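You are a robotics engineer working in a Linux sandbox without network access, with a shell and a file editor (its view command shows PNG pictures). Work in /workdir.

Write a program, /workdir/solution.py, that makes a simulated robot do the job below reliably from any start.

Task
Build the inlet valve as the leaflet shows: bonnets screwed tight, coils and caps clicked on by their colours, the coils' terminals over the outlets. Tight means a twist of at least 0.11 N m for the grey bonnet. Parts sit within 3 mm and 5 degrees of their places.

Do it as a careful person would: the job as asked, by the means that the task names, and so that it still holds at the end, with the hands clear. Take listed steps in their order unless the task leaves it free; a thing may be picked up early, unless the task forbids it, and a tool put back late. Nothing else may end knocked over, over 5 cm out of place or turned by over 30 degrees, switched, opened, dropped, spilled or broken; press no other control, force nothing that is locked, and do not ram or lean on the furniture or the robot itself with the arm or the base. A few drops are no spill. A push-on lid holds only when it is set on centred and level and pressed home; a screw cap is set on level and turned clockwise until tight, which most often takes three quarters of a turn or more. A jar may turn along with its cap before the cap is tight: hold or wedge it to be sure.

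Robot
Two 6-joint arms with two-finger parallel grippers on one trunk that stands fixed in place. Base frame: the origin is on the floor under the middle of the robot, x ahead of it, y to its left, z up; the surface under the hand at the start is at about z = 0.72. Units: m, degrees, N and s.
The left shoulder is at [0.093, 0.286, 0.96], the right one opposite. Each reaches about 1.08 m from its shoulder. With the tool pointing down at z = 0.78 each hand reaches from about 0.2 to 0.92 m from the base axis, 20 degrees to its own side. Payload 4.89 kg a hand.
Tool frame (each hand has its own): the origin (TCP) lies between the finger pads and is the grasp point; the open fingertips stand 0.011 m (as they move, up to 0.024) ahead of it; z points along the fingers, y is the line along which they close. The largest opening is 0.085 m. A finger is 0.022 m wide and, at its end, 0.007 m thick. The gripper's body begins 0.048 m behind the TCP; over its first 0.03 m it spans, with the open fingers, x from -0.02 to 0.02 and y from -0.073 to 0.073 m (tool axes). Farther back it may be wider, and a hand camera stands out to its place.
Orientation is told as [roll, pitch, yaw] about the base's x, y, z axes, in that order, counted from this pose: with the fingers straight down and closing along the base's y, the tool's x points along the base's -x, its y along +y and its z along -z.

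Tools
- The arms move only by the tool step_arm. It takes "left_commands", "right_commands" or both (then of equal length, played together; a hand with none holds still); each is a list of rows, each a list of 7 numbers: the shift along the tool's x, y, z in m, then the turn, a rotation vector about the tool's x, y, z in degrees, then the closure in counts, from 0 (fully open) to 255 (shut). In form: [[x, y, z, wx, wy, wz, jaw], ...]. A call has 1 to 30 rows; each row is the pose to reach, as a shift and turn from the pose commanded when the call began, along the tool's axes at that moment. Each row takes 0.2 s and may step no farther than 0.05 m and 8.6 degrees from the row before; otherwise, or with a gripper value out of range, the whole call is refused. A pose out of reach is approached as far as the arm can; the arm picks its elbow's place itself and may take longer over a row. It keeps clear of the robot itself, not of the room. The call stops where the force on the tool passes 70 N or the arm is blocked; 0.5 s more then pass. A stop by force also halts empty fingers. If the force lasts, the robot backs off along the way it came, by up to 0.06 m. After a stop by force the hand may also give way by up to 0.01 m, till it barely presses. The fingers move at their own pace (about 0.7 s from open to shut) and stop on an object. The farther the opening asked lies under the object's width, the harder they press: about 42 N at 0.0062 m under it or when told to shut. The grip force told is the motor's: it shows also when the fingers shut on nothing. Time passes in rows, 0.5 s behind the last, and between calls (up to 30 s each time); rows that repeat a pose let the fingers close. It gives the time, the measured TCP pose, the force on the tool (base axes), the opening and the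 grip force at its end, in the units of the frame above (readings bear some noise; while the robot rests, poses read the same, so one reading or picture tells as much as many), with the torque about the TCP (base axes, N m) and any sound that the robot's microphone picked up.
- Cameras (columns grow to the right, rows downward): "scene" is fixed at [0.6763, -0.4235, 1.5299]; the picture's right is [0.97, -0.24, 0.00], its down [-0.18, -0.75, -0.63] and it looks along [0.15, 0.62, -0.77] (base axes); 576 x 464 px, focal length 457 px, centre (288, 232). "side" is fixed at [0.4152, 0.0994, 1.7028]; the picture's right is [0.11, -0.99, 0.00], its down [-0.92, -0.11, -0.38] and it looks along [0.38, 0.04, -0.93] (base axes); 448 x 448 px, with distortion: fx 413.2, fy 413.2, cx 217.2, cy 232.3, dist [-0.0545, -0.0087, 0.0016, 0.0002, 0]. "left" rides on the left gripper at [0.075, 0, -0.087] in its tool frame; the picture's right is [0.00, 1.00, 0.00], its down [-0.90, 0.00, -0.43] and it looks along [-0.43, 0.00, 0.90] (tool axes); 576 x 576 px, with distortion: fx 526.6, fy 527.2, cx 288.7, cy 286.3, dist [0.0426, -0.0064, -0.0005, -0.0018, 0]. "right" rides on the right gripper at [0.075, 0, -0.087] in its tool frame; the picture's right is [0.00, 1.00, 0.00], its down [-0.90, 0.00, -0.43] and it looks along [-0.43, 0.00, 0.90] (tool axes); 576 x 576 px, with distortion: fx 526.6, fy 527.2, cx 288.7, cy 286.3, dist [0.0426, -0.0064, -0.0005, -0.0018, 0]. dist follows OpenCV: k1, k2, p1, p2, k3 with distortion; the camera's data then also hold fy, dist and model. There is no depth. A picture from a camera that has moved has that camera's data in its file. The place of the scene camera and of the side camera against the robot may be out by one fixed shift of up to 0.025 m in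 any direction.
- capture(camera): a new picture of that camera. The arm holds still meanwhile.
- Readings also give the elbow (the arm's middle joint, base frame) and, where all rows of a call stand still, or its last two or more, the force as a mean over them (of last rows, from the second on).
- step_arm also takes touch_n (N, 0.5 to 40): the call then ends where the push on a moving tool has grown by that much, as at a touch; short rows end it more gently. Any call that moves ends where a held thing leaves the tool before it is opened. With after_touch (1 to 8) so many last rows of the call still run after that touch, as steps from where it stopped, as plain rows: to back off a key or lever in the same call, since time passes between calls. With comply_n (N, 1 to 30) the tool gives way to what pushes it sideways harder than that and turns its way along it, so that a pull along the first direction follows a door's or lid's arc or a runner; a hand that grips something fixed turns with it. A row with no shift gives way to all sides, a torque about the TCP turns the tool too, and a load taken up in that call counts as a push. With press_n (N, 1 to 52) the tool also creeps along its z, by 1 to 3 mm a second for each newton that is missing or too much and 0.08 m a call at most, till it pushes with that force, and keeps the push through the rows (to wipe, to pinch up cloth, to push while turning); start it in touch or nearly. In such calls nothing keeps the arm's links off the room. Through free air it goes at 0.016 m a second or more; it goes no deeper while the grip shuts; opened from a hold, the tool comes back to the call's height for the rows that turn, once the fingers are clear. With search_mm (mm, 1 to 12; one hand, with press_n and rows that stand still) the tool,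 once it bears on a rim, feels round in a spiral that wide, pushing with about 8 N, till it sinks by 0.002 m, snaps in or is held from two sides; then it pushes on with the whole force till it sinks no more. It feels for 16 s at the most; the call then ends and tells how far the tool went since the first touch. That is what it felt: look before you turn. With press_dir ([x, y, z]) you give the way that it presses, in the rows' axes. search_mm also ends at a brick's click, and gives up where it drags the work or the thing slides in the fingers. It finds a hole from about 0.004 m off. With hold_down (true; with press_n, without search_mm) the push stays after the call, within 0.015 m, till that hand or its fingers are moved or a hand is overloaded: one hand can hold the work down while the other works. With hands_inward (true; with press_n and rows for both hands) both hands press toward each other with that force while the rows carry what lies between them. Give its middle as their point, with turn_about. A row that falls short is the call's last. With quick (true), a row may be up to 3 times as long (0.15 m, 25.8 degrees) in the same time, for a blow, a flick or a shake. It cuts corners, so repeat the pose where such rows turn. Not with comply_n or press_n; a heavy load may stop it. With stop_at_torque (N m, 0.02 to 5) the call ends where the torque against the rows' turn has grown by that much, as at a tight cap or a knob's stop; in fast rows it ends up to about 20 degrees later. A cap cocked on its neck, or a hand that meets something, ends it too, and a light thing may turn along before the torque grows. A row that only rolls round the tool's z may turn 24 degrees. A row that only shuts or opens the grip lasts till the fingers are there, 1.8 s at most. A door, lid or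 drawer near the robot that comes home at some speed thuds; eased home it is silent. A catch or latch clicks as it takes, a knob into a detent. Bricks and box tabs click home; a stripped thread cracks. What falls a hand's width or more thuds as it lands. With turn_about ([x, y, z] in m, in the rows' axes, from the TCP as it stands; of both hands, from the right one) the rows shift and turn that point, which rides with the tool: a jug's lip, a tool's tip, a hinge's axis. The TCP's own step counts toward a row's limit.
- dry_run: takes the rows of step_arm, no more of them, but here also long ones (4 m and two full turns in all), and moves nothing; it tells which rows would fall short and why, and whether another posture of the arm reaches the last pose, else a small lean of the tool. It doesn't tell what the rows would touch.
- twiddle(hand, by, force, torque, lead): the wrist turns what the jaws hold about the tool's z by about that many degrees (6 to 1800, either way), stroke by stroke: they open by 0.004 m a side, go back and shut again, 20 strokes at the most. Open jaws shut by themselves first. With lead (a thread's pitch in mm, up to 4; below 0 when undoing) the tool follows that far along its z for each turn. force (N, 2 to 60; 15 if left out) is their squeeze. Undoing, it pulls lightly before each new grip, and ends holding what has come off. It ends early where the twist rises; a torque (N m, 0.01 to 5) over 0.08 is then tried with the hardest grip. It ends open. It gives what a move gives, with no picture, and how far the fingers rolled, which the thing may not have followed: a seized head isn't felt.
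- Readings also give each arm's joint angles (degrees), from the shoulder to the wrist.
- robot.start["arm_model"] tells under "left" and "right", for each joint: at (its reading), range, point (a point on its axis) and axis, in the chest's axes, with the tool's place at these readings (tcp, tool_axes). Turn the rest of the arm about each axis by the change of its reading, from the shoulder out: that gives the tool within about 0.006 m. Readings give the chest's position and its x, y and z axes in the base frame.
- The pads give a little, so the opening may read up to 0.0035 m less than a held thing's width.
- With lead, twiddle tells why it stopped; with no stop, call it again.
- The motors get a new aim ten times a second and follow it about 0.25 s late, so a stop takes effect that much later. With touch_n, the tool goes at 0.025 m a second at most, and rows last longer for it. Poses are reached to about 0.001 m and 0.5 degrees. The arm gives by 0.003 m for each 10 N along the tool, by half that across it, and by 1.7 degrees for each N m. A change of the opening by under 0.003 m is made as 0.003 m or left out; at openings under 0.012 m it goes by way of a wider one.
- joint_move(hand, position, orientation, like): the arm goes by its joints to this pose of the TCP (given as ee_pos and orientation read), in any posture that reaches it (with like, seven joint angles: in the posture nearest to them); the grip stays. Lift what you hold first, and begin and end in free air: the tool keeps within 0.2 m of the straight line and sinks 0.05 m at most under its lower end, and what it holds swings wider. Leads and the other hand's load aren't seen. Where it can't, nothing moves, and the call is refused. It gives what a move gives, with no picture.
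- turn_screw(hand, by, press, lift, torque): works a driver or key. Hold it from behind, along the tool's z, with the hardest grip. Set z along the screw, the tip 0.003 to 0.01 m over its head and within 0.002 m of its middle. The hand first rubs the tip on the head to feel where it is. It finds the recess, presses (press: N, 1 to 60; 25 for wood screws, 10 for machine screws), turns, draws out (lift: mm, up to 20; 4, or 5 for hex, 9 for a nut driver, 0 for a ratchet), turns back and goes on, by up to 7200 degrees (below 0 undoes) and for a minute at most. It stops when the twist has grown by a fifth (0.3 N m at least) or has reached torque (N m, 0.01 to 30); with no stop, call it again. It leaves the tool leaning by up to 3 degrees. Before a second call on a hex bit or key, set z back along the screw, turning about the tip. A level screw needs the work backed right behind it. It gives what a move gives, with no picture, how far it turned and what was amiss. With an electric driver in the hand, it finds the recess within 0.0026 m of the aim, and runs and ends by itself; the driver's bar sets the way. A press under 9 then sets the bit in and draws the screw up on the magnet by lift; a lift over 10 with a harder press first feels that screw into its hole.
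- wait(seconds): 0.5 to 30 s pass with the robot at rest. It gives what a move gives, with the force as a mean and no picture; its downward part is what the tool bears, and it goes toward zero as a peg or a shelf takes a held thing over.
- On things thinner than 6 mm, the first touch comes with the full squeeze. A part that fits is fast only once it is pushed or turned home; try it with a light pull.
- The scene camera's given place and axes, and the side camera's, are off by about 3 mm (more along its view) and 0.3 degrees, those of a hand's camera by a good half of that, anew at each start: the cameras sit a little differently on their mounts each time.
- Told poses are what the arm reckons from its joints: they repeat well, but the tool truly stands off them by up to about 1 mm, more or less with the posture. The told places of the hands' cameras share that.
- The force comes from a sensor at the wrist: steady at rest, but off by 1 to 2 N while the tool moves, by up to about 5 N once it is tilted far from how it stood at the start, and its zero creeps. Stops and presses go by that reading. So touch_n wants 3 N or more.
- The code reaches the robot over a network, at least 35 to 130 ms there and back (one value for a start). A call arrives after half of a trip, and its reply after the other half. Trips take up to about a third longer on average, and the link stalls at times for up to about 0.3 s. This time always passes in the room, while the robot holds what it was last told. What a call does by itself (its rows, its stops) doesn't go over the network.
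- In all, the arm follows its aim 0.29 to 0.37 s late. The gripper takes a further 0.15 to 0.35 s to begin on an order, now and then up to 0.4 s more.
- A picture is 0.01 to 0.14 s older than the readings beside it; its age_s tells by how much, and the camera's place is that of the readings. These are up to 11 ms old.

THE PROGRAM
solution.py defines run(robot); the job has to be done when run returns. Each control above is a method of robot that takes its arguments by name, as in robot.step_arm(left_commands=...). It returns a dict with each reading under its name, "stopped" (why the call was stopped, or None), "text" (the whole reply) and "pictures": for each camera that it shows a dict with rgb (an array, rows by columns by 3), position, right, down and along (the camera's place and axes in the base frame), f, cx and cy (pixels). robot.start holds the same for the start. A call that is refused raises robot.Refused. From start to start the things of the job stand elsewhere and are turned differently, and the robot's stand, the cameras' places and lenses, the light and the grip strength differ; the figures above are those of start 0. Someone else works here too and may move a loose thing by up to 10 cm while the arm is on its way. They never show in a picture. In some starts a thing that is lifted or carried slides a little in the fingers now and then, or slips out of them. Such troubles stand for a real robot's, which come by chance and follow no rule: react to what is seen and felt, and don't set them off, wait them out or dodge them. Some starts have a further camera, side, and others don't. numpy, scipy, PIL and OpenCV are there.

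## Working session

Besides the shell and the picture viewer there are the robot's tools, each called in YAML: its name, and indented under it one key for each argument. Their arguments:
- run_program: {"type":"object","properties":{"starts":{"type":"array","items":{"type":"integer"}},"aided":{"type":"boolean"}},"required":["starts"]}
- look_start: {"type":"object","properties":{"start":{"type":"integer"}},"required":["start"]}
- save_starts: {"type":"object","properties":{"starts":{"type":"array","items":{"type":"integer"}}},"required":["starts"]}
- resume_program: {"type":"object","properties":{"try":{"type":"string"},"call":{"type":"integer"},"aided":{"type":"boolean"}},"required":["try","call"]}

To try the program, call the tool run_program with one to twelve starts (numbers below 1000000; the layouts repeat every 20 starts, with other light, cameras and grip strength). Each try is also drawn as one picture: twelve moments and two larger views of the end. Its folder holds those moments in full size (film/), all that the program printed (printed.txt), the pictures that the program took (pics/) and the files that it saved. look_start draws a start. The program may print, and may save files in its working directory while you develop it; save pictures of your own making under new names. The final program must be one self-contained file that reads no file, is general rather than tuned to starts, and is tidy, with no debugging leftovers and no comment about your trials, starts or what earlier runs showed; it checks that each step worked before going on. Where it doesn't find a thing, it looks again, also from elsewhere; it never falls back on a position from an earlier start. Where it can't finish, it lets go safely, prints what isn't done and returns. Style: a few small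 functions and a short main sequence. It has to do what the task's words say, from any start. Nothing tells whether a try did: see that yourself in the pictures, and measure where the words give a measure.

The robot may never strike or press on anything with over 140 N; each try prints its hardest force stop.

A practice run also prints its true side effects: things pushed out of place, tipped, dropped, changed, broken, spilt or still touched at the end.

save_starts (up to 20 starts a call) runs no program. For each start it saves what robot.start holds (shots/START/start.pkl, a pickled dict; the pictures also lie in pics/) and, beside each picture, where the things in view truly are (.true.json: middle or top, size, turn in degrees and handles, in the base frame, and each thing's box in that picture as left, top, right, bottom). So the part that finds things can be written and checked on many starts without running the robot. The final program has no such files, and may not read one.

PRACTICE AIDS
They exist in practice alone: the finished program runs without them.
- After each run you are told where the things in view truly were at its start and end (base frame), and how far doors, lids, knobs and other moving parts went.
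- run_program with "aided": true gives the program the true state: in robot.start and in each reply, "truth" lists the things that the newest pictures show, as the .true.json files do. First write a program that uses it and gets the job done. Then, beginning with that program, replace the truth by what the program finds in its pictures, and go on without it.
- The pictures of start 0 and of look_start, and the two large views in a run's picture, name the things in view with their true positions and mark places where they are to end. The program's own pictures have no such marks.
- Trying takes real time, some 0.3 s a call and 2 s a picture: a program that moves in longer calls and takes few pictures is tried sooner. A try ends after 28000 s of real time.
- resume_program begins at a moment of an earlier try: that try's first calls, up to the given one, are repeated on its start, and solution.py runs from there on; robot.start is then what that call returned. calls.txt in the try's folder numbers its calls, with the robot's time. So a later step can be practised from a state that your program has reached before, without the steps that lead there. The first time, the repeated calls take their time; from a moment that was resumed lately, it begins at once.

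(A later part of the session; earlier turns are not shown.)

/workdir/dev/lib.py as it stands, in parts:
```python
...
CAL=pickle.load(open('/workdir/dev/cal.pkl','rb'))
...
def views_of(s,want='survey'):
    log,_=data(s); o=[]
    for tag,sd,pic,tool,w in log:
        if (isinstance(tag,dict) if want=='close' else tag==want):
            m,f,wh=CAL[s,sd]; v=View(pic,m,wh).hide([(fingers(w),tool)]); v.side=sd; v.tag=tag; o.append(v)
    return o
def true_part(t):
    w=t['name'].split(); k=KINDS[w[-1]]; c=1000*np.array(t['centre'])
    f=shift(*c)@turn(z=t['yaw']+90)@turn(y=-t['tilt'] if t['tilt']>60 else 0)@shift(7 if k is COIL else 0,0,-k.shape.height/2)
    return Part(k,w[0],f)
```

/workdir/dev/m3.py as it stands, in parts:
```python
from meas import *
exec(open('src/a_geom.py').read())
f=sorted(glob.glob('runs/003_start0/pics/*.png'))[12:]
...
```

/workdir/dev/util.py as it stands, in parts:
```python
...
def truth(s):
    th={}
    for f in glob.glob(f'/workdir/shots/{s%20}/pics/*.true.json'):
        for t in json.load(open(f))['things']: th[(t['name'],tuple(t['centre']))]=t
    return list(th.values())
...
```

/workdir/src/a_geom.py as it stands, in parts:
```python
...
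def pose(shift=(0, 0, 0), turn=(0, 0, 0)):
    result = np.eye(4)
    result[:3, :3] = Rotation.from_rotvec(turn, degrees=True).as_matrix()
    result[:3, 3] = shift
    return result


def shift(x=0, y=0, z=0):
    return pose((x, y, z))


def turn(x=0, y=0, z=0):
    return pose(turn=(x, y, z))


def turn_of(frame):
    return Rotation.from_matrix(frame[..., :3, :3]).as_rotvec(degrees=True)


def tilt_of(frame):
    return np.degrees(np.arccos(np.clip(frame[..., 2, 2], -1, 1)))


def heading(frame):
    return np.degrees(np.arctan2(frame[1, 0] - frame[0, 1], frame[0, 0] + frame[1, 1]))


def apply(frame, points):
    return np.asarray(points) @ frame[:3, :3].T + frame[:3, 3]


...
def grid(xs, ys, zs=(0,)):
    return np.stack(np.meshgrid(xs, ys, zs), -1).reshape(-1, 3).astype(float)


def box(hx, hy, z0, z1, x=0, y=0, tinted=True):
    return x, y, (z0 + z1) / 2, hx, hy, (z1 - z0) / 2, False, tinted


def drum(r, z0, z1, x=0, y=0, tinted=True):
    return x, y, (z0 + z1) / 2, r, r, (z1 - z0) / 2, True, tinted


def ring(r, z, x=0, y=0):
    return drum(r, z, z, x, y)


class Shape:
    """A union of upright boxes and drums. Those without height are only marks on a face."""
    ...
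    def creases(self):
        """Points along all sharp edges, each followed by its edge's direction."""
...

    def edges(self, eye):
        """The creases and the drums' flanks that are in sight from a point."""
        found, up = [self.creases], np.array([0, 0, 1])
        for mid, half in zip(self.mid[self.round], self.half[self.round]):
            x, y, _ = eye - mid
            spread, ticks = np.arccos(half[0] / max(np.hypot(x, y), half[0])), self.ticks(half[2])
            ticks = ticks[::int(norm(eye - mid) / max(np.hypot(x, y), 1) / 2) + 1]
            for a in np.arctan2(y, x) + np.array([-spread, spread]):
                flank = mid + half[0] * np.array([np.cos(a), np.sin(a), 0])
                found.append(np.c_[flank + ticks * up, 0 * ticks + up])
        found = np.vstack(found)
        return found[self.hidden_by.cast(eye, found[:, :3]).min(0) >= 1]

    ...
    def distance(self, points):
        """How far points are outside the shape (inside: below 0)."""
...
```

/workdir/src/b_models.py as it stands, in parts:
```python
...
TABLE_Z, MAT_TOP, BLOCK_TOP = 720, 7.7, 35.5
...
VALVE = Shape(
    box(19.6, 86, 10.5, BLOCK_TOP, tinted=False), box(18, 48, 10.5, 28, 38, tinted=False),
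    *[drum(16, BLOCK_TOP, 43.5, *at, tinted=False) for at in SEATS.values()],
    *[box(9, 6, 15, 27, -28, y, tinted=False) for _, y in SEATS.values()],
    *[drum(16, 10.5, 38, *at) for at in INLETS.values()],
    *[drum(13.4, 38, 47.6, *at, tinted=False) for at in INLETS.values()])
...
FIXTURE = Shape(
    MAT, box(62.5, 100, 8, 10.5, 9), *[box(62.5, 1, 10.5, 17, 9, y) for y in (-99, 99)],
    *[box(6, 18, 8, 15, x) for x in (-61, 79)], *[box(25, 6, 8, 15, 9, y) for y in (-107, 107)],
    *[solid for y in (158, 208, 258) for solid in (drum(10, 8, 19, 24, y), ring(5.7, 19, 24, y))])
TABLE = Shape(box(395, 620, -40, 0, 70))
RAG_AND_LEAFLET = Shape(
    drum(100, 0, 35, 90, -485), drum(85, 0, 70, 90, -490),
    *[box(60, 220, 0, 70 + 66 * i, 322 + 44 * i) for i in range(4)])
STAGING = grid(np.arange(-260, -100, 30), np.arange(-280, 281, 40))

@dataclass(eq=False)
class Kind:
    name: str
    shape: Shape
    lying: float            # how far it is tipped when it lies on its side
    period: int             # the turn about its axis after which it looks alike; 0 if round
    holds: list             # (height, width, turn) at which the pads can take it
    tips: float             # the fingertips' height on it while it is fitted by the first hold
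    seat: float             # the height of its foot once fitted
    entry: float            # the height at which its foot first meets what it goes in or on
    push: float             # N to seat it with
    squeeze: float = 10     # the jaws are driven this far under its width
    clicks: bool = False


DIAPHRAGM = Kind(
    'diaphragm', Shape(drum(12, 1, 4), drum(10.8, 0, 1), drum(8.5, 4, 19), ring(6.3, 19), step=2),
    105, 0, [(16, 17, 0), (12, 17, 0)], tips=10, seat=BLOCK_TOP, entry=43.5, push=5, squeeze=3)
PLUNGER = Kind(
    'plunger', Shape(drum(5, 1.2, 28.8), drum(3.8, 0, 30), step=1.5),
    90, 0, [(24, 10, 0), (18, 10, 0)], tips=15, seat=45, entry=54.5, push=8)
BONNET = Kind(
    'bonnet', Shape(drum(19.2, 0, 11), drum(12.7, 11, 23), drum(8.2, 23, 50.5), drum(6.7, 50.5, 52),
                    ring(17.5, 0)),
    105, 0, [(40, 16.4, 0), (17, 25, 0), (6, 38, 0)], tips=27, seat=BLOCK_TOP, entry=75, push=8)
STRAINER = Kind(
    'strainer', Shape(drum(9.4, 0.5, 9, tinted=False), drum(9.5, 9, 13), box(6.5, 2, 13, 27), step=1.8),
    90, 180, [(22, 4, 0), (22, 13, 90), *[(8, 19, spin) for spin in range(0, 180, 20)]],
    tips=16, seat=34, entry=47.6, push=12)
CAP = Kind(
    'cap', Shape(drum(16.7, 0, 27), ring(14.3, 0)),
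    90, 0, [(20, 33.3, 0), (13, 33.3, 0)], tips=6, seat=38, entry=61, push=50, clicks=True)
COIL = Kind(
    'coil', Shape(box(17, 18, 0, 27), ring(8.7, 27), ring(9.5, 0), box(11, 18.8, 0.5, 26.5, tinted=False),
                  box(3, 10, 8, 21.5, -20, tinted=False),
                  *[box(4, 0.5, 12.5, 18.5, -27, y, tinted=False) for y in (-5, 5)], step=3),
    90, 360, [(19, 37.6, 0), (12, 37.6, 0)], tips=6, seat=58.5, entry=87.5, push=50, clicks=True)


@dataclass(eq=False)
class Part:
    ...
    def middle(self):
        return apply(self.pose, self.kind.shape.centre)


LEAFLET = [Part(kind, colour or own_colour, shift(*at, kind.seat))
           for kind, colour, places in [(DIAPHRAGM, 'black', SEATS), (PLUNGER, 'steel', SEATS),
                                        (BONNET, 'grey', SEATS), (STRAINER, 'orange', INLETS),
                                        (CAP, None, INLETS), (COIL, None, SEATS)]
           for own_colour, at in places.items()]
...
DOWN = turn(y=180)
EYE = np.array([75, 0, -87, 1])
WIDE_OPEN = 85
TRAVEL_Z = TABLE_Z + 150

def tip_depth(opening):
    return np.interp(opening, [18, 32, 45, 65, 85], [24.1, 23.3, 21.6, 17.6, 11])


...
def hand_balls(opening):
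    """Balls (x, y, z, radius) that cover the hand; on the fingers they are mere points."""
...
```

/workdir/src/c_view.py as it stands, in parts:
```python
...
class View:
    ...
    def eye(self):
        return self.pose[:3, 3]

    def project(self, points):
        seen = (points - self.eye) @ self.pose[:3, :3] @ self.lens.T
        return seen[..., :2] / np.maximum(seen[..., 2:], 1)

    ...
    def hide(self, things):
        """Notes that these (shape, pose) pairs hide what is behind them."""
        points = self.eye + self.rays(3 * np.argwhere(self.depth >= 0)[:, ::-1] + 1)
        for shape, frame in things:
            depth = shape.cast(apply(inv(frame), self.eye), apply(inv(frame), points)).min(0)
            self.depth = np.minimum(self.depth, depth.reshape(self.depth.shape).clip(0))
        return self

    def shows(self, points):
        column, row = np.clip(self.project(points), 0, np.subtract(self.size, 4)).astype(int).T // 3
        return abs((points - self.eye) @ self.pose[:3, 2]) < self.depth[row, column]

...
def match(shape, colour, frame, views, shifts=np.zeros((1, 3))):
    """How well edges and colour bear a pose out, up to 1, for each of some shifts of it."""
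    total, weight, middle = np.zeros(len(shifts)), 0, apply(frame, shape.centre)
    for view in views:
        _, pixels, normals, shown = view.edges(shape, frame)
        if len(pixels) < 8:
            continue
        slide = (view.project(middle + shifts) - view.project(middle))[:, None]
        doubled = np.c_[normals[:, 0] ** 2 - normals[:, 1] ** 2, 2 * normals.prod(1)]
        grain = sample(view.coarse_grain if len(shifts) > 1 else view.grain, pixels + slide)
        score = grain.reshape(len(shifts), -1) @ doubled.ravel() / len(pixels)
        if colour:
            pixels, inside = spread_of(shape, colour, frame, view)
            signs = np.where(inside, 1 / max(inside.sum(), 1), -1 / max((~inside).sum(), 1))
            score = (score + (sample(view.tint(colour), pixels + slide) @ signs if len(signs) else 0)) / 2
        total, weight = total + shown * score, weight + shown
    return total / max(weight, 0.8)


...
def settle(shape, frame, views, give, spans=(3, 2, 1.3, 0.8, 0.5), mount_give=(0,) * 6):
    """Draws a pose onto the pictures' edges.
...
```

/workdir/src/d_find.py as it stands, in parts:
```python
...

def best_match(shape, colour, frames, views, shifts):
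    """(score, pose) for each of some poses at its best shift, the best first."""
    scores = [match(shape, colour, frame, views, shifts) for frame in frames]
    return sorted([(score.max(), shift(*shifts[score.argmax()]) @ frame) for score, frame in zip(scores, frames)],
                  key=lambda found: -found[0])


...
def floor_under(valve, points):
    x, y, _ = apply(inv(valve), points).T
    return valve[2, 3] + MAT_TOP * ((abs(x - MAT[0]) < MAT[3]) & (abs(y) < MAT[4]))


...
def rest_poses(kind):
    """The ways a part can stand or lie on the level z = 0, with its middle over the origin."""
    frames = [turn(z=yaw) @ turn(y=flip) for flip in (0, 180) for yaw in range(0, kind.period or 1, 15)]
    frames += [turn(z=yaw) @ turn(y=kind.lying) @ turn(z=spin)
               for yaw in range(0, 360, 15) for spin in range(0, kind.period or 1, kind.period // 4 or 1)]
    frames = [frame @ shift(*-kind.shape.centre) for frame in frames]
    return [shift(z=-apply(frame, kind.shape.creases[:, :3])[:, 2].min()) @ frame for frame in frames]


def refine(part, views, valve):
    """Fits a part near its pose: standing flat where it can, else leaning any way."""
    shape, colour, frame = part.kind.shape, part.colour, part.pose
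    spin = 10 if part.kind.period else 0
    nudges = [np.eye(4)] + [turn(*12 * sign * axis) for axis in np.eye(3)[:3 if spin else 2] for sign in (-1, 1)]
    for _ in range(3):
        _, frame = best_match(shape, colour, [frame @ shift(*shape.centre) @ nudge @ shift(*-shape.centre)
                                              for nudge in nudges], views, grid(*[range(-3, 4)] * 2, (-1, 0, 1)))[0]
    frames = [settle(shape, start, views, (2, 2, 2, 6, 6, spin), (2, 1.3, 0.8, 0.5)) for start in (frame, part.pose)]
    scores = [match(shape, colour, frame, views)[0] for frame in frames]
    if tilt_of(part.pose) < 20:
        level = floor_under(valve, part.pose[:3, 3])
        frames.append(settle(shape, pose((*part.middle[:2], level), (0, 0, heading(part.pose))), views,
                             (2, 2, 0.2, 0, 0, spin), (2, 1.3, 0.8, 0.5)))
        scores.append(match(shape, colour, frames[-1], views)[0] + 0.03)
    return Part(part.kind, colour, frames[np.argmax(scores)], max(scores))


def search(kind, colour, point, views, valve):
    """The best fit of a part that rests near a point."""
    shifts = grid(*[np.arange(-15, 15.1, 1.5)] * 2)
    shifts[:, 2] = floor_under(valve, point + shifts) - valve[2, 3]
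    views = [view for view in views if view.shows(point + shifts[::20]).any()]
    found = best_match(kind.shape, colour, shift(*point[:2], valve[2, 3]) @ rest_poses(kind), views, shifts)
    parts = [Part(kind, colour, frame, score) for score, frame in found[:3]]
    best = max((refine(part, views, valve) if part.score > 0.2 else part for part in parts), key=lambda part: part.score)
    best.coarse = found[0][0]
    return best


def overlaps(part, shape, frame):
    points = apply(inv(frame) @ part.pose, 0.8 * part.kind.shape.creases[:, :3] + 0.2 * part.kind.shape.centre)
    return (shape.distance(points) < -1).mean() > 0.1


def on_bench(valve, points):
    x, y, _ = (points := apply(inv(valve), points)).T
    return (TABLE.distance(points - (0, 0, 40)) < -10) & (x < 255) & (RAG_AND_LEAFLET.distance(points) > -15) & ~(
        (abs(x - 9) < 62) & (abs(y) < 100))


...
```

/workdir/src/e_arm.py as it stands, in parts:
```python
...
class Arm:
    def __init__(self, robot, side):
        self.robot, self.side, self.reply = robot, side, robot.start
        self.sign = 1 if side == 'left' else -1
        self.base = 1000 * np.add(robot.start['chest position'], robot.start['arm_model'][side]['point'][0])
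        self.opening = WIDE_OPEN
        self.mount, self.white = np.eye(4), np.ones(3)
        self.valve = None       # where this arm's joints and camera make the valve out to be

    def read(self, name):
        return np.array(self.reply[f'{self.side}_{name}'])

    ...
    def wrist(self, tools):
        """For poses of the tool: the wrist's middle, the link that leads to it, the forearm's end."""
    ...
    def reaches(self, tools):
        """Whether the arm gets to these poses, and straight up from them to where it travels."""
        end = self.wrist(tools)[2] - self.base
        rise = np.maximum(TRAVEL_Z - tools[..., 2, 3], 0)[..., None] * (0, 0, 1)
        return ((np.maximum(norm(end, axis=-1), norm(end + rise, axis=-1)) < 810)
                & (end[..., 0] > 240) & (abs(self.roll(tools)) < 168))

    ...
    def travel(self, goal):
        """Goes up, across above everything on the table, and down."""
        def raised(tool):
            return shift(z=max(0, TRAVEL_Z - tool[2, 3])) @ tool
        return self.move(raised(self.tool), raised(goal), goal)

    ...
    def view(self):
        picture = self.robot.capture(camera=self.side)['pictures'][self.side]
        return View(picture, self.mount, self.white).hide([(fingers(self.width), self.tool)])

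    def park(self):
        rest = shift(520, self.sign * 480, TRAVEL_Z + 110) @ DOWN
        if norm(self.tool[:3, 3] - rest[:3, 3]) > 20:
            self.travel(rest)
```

```bash
cd /workdir && python3 - <<'EOF'
p='src/b_models.py'; s=open(p).read()
a=s.index("@dataclass(eq=False)\nclass Kind"); b=s.index("@dataclass(eq=False)\nclass Part")
s=s[:a]+'''@dataclass(eq=False)
class Kind:
    name: str
    shape: Shape
    lying: float            # how far it is tipped when it lies on its side
    period: int             # the turn about its axis after which it looks alike; 0 if round
    holds: list             # (height, width, turn) at which the pads can take it; the first fits it
    seat: float             # the height of its foot once fitted
    entry: float            # the height at which its foot first meets what it goes in or on
    push: float             # N to seat it with
    catch: float = 0        # how far above its seat it rests on its catch or thread
    squeeze: float = 10     # the jaws are driven this far under its width


DIAPHRAGM = Kind(
    'diaphragm', Shape(drum(12, 1, 4), drum(10.8, 0, 1), drum(8.5, 4, 19), ring(6.3, 19), step=2),
    105, 0, [(16, 17, 0), (12, 17, 0)], seat=BLOCK_TOP, entry=43.5, push=4, squeeze=3)
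PLUNGER = Kind(
    'plunger', Shape(drum(5, 1.2, 28.8), drum(3.8, 0, 30), step=1.5),
    90, 0, [(24, 10, 0), (18, 10, 0)], seat=45, entry=54.5, push=6)
BONNET = Kind(
    'bonnet', Shape(drum(19.2, 0, 11), drum(12.7, 11, 23), drum(8.2, 23, 50.5), drum(6.7, 50.5, 52),
                    ring(17.5, 0)),
    105, 0, [(40, 16.4, 0), (17, 25, 0), (6, 38, 0)], seat=BLOCK_TOP, entry=75, push=8, catch=6.5)
STRAINER = Kind(
    'strainer', Shape(drum(9.4, 0.5, 9, tinted=False), drum(9.5, 9, 13), box(2, 6.5, 13, 27), step=1.8),
    90, 180, [(22, 4, 90), (22, 13, 0), *[(8, 19, spin) for spin in range(0, 180, 20)]],
    seat=34, entry=47.6, push=12)
CAP = Kind(
    'cap', Shape(drum(16.7, 0, 27), ring(14.3, 0)),
    90, 0, [(20, 33.3, 0), (13, 33.3, 0)], seat=38, entry=61, push=50, catch=3)
COIL = Kind(
    'coil', Shape(box(17, 18, 0, 27), ring(8.7, 27), ring(9.5, 0), box(11, 18.8, 0.5, 26.5, tinted=False),
                  box(3, 10, 8, 21.5, -20, tinted=False),
                  *[box(4, 0.5, 12.5, 18.5, -27, y, tinted=False) for y in (-5, 5)], step=3),
    90, 360, [(19, 37.6, 0), (12, 37.6, 0)], seat=58.5, entry=87.5, push=50, catch=3)


'''+s[b:]
s=s.replace('''        return apply(self.pose, self.kind.shape.centre)
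''','''        return apply(self.pose, self.kind.shape.centre)

    @property
    def name(self):
        return f'{self.colour} {self.kind.name}'
''')
s=s.replace("*[box(62.5, 1, 10.5, 17, 9, y) for y in (-99, 99)]","*[box(62.5, 4, 10.5, 17, 9, y) for y in (-96, 96)]")
s=s.replace("*[solid for y in (158, 208, 258) for solid in (drum(10, 8, 19, 24, y), ring(5.7, 19, 24, y))])","*[drum(10, 8, 19, 24, y) for y in (158, 208, 258)])")
s=s.replace("TABLE_Z + 150","TABLE_Z + 160")
open(p,'w').write(s)

p='src/c_view.py'; s=open(p).read()
s=s.replace("slide = (view.project(middle + shifts) - view.project(middle))[:, None]","slide = np.float32(view.project(middle + shifts) - view.project(middle))[:, None]")
s=s.replace("pixels + slide)","np.float32(pixels) + slide)")
open(p,'w').write(s)

p='src/d_find.py'; s=open(p).read()
s=s[:s.index("def refine(")]+'''def refine(part, views, valve):
    """Fits a part near its pose: standing flat where that is as good, else leaning any way."""
    shape, colour, frame = part.kind.shape, part.colour, part.pose
    spin, spans = 10 if part.kind.period else 0, (2, 1.3, 0.8, 0.5)
    nudges = [np.eye(4)] + [turned_about(shape.centre, angle * axis)
                            for axis in np.eye(3)[:3 if spin else 2] for angle in (-12, 12)]
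    for _ in range(3):
        _, frame = best_match(shape, colour, frame @ nudges, views, grid(*[range(-3, 4)] * 2, (-1, 0, 1)))[0]
    frames = [settle(shape, start, views, (2, 2, 2, 6, 6, spin), spans) for start in (frame, part.pose)]
    if tilt_of(part.pose) < 20:
        flat = pose((*part.middle[:2], floor_under(valve, part.middle)), (0, 0, heading(part.pose)))
        frames.append(settle(shape, flat, views, (2, 2, 0.2, 0, 0, spin), spans))
    scores = [match(shape, colour, frame, views)[0] + np.interp(tilt_of(frame), *BIAS_BY_TILT) for frame in frames]
    return Part(part.kind, colour, frames[np.argmax(scores)], max(scores))


def search(kind, colour, point, views, valve):
    """The best fit of a part that rests near a point."""
    shifts = grid(*[np.linspace(-0.5, 0.5, 17) * (kind.shape.radius + 8)] * 2)
    shifts[:, 2] = floor_under(valve, point + shifts) - valve[2, 3]
    views = [view for view in views if view.shows(point + shifts).any()]
    found = best_match(kind.shape, colour, shift(*point[:2], valve[2, 3]) @ rest_poses(kind), views, shifts)
    found = found[:2] + [next(fit for fit in found if tilt_of(fit[1]) < 1)]
    parts = [Part(kind, colour, frame, score) for score, frame in found]
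    return max((refine(part, views, valve) if part.score > 0.3 else part for part in parts),
               key=lambda part: part.score)


def overlap(part, other):
    points = 0.8 * part.kind.shape.creases[:, :3] + 0.2 * part.kind.shape.centre
    return (other.kind.shape.distance(apply(inv(other.pose) @ part.pose, points)) < -1).mean() > 0.1


def on_bench(valve, points):
    """Whether points are over the table and clear of the valve, the rag and the leaflet."""
    points = apply(inv(valve), points)
    x, y, _ = points.T
    return ((TABLE.distance(points - (0, 0, 40)) < -10) & (RAG_AND_LEAFLET.distance(points) > -15)
            & (x < 255) & ((abs(x - 9) > 62) | (abs(y) > 100)))


def find_parts(wanted, views, valve, known):
    """The known parts, and with them all else that looks like one of the wanted ones."""
    parts = list(known)
    for sort in sorted({part.name: part for part in wanted}.values(), key=lambda part: part.kind is PLUNGER):
        tried = []
        for spot in np.vstack([view.spots(sort.colour, sort.kind.shape.half[0, 0]) for view in views]):
            taken = any(part.score > CERTAIN and part.kind.shape.distance(apply(inv(part.pose), spot)) < 3
                        for part in parts)
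            if on_bench(valve, spot) and not taken and all(norm(spot - other) > 8 for other in tried):
                tried.append(spot)
                parts.append(search(sort.kind, sort.colour, spot, views, valve))
    kept = []
    for part in sorted(parts, key=lambda part: -part.score):
        if part.score > DOUBTFUL and not any(overlap(part, other) for other in kept):
            kept.append(part)
    return kept
'''
s=s.replace('''finding

def best''','''finding

DOUBTFUL, LIKELY, CERTAIN = 0.36, 0.5, 0.7      # scores of a match
BIAS_BY_TILT = (0, 0.5, 120, 150), (0.04, 0, 0, -0.02)


def best''')
s=s.replace('''    frames = [turn(z=yaw) @ turn(y=flip) for flip in (0, 180) for yaw in range(0, kind.period or 1, 15)]
    frames += [turn(z=yaw) @ turn(y=kind.lying) @ turn(z=spin)
               for yaw in range(0, 360, 15) for spin in range(0, kind.period or 1, kind.period // 4 or 1)]
    frames = [frame @ shift(*-kind.shape.centre) for frame in frames]
    return [shift(z=-apply(frame, kind.shape.creases[:, :3])[:, 2].min()) @ frame for frame in frames]
''','''    frames = [turn(z=yaw) @ turn(y=flip) for flip in (0, 180) for yaw in range(0, kind.period or 1, 15)]
    frames += [turn(z=yaw) @ turn(y=kind.lying) @ turn(z=spin)
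               for yaw in range(0, 360, 15) for spin in range(0, kind.period or 1, kind.period // 4 or 1)]
    if kind is PLUNGER:     # its ends are alike: the one that is up, or nearer to the robot, is its top
        frames = [frame for frame in frames if frame[2, 2] - frame[0, 2] > -0.01]
    return [kind.shape.resting(frame) for frame in frames]
''')
open(p,'w').write(s)

p='src/a_geom.py'; s=open(p).read()
s=s.replace('''def turn_of(''','''def turned_about(point, turn):
    return pose(point, turn) @ shift(*-point)


def turn_of(''')
s=s.replace('''    def edges(self, eye):''','''    def resting(self, turned):
        """Its pose when it rests on the level z = 0, turned so, with its middle over the origin."""
        frame = turned @ shift(*-self.centre)
        return shift(z=-apply(frame, self.creases[:, :3])[:, 2].min()) @ frame

    def edges(self, eye):''')
open(p,'w').write(s)
EOF
cat > src/f_plan.py <<'EOF'


# ---------------------------------------------------------------- planning

RUN_UP, LEEWAY = 35, 12     # the straight way in to a grip; how much wider than the part the jaws open


class Mishap(Exception):
    """A step did not work."""


class Bench:
    """The arms and what is known of the parts: loose ones in the base frame, fitted ones in the valve's."""

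    def __init__(self, robot):
        self.arms = [Arm(robot, 'left'), Arm(robot, 'right')]
        self.loose, self.fitted = [], []

    def other(self, arm):
        return self.arms[arm is self.arms[0]]

    def nearest_first(self, point):
        return sorted(self.arms, key=lambda arm: norm(arm.base - point))

    def built(self, arm):
        return [(VALVE, arm.valve)] + [(part.kind.shape, arm.valve @ part.pose) for part in self.fitted]

    def obstacles(self, arm, but=None):
        return (self.built(arm) + [(shape, arm.valve) for shape in (TABLE, FIXTURE, RAG_AND_LEAFLET)]
                + [(PARKED_HAND, self.other(arm).rest)]
                + [(part.kind.shape, part.pose) for part in self.loose if part.score > LIKELY and part is not but])


def clearance(arm, tools, opening, things):
    """For poses of the tool: the least gap between hand or wrist and the things."""
    balls = hand_balls(opening)
    middle, link, end = arm.wrist(tools)
    points = np.concatenate([balls[:, :3] @ tools[:, :3, :3].transpose(0, 2, 1) + tools[:, None, :3, 3],
                             np.stack([middle - 100 * link, end], 1)], 1)
    gaps = np.min([shape.distance(apply(inv(frame), points)) for shape, frame in things], 0)
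    return (gaps - np.r_[balls[:, 3], 70, 70]).min(1)


def room_to_grip(arm, tools, width, things):
    """The least gap on the way in to grips and while the jaws shut; below 0 where they are out of reach."""
    room = np.where(arm.reaches(tools) & arm.reaches(tools @ shift(z=-RUN_UP)) & (tilt_of(tools @ DOWN) < 68), 8.0, -1)
    for back, opening in [(0, width)] + [(back, width + LEEWAY) for back in (0, RUN_UP / 2, RUN_UP)]:
        left = room > 0
        room[left] = np.minimum(room[left], clearance(arm, tools[left] @ shift(z=-back), opening, things))
    return room


@dataclass
class Grip:
    arm: Arm
    tool: np.ndarray        # in the part's frame
    width: float
    straight: bool          # along the part's axis and by its first hold, so that it can be fitted
    cost: float


def grips_on(bench, arm, part):
    """The ways in which an arm can take a part where it is."""
    kind, grips = part.kind, []
    ways = grid(range(0, 360, 180 if kind.period else 10), range(-180, 180, 5), (4, 6, 9, 13))
    ways = ways[(ways[:, 1] % 10 == 0) | (tilt_of(part.pose) > 45)]
    for rank, (height, width, spin) in enumerate(kind.holds):
        tools = np.tile(shift(z=height), (len(ways), 1, 1))
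        tools[:, :3, :3] = Rotation.from_euler('ZY', ways[:, :2] + (spin, 180), degrees=True).as_matrix()
        tools[:, :3, 3] += (ways[:, 2:] - tip_depth(width)) * tools[:, :3, 2]
        lean, skew = tilt_of(part.pose @ tools @ DOWN), abs((part.pose @ tools)[:, 2, 1])
        fit = (lean < 68) & ((skew < 0.35) | (ways[:, 1] == 0))
        fit[fit] = clearance(arm, tools[fit], width + 2, [(kind.shape, np.eye(4))]) > 0.5
        room = room_to_grip(arm, part.pose @ tools[fit], width, bench.obstacles(arm, but=part))
        roll = abs(arm.roll(part.pose @ tools[fit]) - arm.roll(arm.tool))
        cost = 15 * rank + (np.maximum(lean, abs(ways[:, 1])) + 60 * skew - 3 * ways[:, 2])[fit] + 0.03 * roll
        grips += [Grip(arm, tool, width, rank == 0 and way[1] == 0, cost + 40 / gap)
                  for tool, way, gap, cost in zip(tools[fit], ways[fit], room, cost) if gap > 1]
    return grips


def best_place(bench, grip, part, places, costs=0):
    """The best of some poses at which the part can be let go from this grip, or None."""
    arm, tools = grip.arm, places @ grip.tool
    room = room_to_grip(arm, tools, grip.width, bench.obstacles(arm, but=part))
    costs = costs + 40 / room.clip(1e-3) + 0.05 * abs(arm.roll(tools))
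    return places[room > 1][costs[room > 1].argmin()] if (room > 1).any() else None


def seats_for(arm, target):
    return arm.valve @ target.pose @ [turn(z=yaw) for yaw in range(0, 360, target.kind.period or 15)]


def staging_for(bench, grip, part, target, tilt):
    """A free spot on the table, in both arms' reach, where the part can be left tipped so far, or None."""
    spots = apply(grip.arm.valve, STAGING)
    for other in bench.loose:
        if other is not part and other.score > LIKELY:
            spots = spots[norm(spots - other.middle, axis=1) > 75]
    spin = (np.degrees(np.arctan2(-grip.tool[0, 1], grip.tool[1, 1])) + 90) % 180 - 90
    rests = [part.kind.shape.resting(turn(z=yaw) @ turn(y=tilt) @ turn(z=-spin))
             for yaw in (range(120, 241, 30) if tilt else range(0, 360, 30))]
    places = np.array([shift(*spot) @ rest for spot in spots for rest in rests]).reshape(-1, 4, 4)
    handy = apply(grip.arm.valve, (-150, target.pose[1, 3], 0)) * (1, 0.5, 1)
    return best_place(bench, grip, part, places, 0.1 * norm(places[:, :3, 3] - handy, axis=1))


def plan(bench, part, target):
    """A grip, the pose to take the part to, and whether that is its seat or a spot to take it anew."""
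    grips = []
    for arm in bench.nearest_first(part.middle):
        own = sorted(grips_on(bench, arm, part), key=lambda grip: grip.cost)
        for grip in [grip for grip in own if grip.straight][:40]:
            if (place := best_place(bench, grip, part, seats_for(arm, target))) is not None:
                return grip, place, True
        grips += own
    for tilt in (0, part.kind.lying):
        for grip in sorted(grips, key=lambda grip: grip.cost):
            if abs(tilt_of(grip.tool @ DOWN) - tilt) < (62 if grip.tool[2, 0] > 0 else 47):
                if (place := staging_for(bench, grip, part, target, tilt)) is not None:
                    return grip, place, False
    raise Mishap(f'no way to take the {part.name}')
EOF
python3 - <<'EOF'
p='/workdir/src/e_arm.py'; s=open(p).read()
s=s.replace('''        rest = shift(520, self.sign * 480, TRAVEL_Z + 110) @ DOWN
        if norm(self.tool[:3, 3] - rest[:3, 3]) > 20:
            self.travel(rest)''','''        if norm(self.tool[:3, 3] - self.rest[:3, 3]) > 20:
            self.travel(self.rest)''')
s=s.replace('''        self.opening = WIDE_OPEN
''','''        self.rest = shift(470, self.sign * 560, TRAVEL_Z + 110) @ DOWN
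        self.opening = WIDE_OPEN
''')
open(p,'w').write(s)
p='/workdir/src/b_models.py'; s=open(p).read()
s=s.replace('''WIDE_OPEN = 85
''','''PARKED_HAND = Shape(drum(130, -150, 30), drum(240, -450, -150))
WIDE_OPEN = 85
''')
open(p,'w').write(s)
p='/workdir/dev/lib.py'; s=open(p).read()
s=s.replace("@turn(y=-t['tilt'] if t['tilt']>60 else 0)","@turn(y=-t['tilt'] if t['tilt']>60 else 0)")
open(p,'w').write(s)
EOF
cat > dev/t_close.py <<'EOF'
from lib import *
import time
out={}
for s in map(int,sys.argv[1:]):
    vs=views_of(s,'close')
    for a,b in zip(vs[::2],vs[1::2]):
        t0=time.process_time(); valve=CAL[s,a.side][1]; t=a.tag; tp=true_part(t)
        for v in (a,b): v.hide([(VALVE,valve)])
        ps=find_parts(LEAFLET,[a,b],valve,[])
        p=min(ps,key=lambda p:norm(p.middle-tp.middle)); out[s%20,t['name'],tuple(t['centre'])]=p.pose
        tr=[true_part(t) for t in truth(s)]
        ok=lambda q:any(q.name==u.name and norm(q.middle-u.middle)<8 for u in tr)
        print(s,t['name'],t['tilt'],t['yaw'],'->',p.name,f'{p.score:.2f} t{tilt_of(p.pose):.0f} az{np.degrees(np.arctan2(p.pose[1,2],p.pose[0,2])):.0f}',(p.middle-tp.middle).round(1),f'{time.process_time()-t0:.0f}s',[f'{q.kind.name[:4]}{q.score:.2f}' for q in ps if ok(q) and q.score<.7],'BAD',[f'{q.kind.name[:4]}{q.score:.2f}' for q in ps if not ok(q)])
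pickle.dump(out,open(f'/tmp/close{sys.argv[1]}.pkl','wb'))
EOF
export OMP_NUM_THREADS=1 OPENBLAS_NUM_THREADS=1; python3 dev/t_close.py 2 8 24 25 27 29 30 > /tmp/a & python3 dev/t_close.py 31 32 33 35 36 38 39; wait; cat /tmp/a
```

```text
31 black diaphragm 30 -104.0 -> black diaphragm 0.75 t33 az179 [-0.4  0.1 -1.8] 4s [] BAD ['plun0.43']
31 blue inlet cap 15 29.0 -> blue cap 0.89 t15 az-179 [ 0.3  0.6 -1.4] 2s [] BAD []
32 black diaphragm 28 32.0 -> steel plunger 0.74 t0 az0 [-2.8 47.8  2.1] 3s [] BAD ['diap0.70', 'plun0.49']
32 orange inlet strainer 89 -92.0 -> orange strainer 0.65 t91 az179 [-0.4  1.   0.5] 6s ['stra0.65'] BAD []
33 red inlet cap 90 92.0 -> red cap 0.85 t89 az-178 [0.1 0.3 0. ] 2s [] BAD []
35 red coil 22 -94.0 -> red coil 0.57 t17 az-91 [-0.5 -0.6 -2.7] 7s ['stra0.64', 'coil0.57'] BAD []
36 steel plunger 90 -80.0 -> steel plunger 0.68 t91 az-169 [ 0.3  0.  -0.7] 3s ['plun0.68'] BAD []
36 grey bonnet 93 26.0 -> grey bonnet 0.77 t93 az-63 [-0.1 -0.2 -0.5] 2s [] BAD []
36 red coil 12 -124.0 -> red coil 0.84 t13 az-91 [-0.1  0.7 -1.1] 5s [] BAD []
38 orange inlet strainer 89 84.0 -> orange strainer 0.75 t93 az173 [-0.  -0.8 -0.8] 3s [] BAD []
38 red coil 13 161.0 -> red coil 0.75 t13 az-90 [ 0.1 -0.7 -3.5] 5s [] BAD []
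39 orange inlet strainer 89 -82.0 -> orange strainer 0.62 t90 az-172 [-0.9 -0.9  1.3] 2s ['stra0.62'] BAD []
39 red coil 13 -77.0 -> red coil 0.85 t12 az-90 [-0.4 -0.2  0. ] 4s [] BAD []
2 black diaphragm 105 -90.0 -> black diaphragm 0.68 t105 az180 [-0.1  0.3  0.7] 2s ['diap0.68'] BAD []
2 blue inlet cap 90 91.0 -> blue cap 0.87 t90 az-179 [-0.6  0.8 -0.3] 2s [] BAD []
8 black diaphragm 104 8.0 -> black diaphragm 0.67 t104 az89 [-0.3 -0.7  0.8] 4s ['diap0.67'] BAD []
8 grey bonnet 116 -177.0 -> grey bonnet 0.82 t116 az93 [-0.1 -1.5  0.4] 3s ['diap0.66'] BAD []
8 red inlet cap 18 -95.0 -> red cap 0.87 t18 az-179 [ 0.2  0.5 -0.9] 4s [] BAD []
24 black diaphragm 28 47.0 -> black diaphragm 0.83 t28 az179 [ 0.3 -0.3  0.9] 3s [] BAD ['stra0.57']
25 grey bonnet 85 -4.0 -> grey bonnet 0.80 t85 az-93 [ 0.4 -0.4 -0.7] 3s [] BAD ['diap0.38']
27 red coil 14 72.0 -> red coil 0.90 t13 az-88 [ 0.1 -1.   0.1] 5s [] BAD []
30 orange inlet strainer 89 -88.0 -> orange strainer 0.74 t88 az-180 [-1.6 -0.4 -0.6] 4s [] BAD []
```

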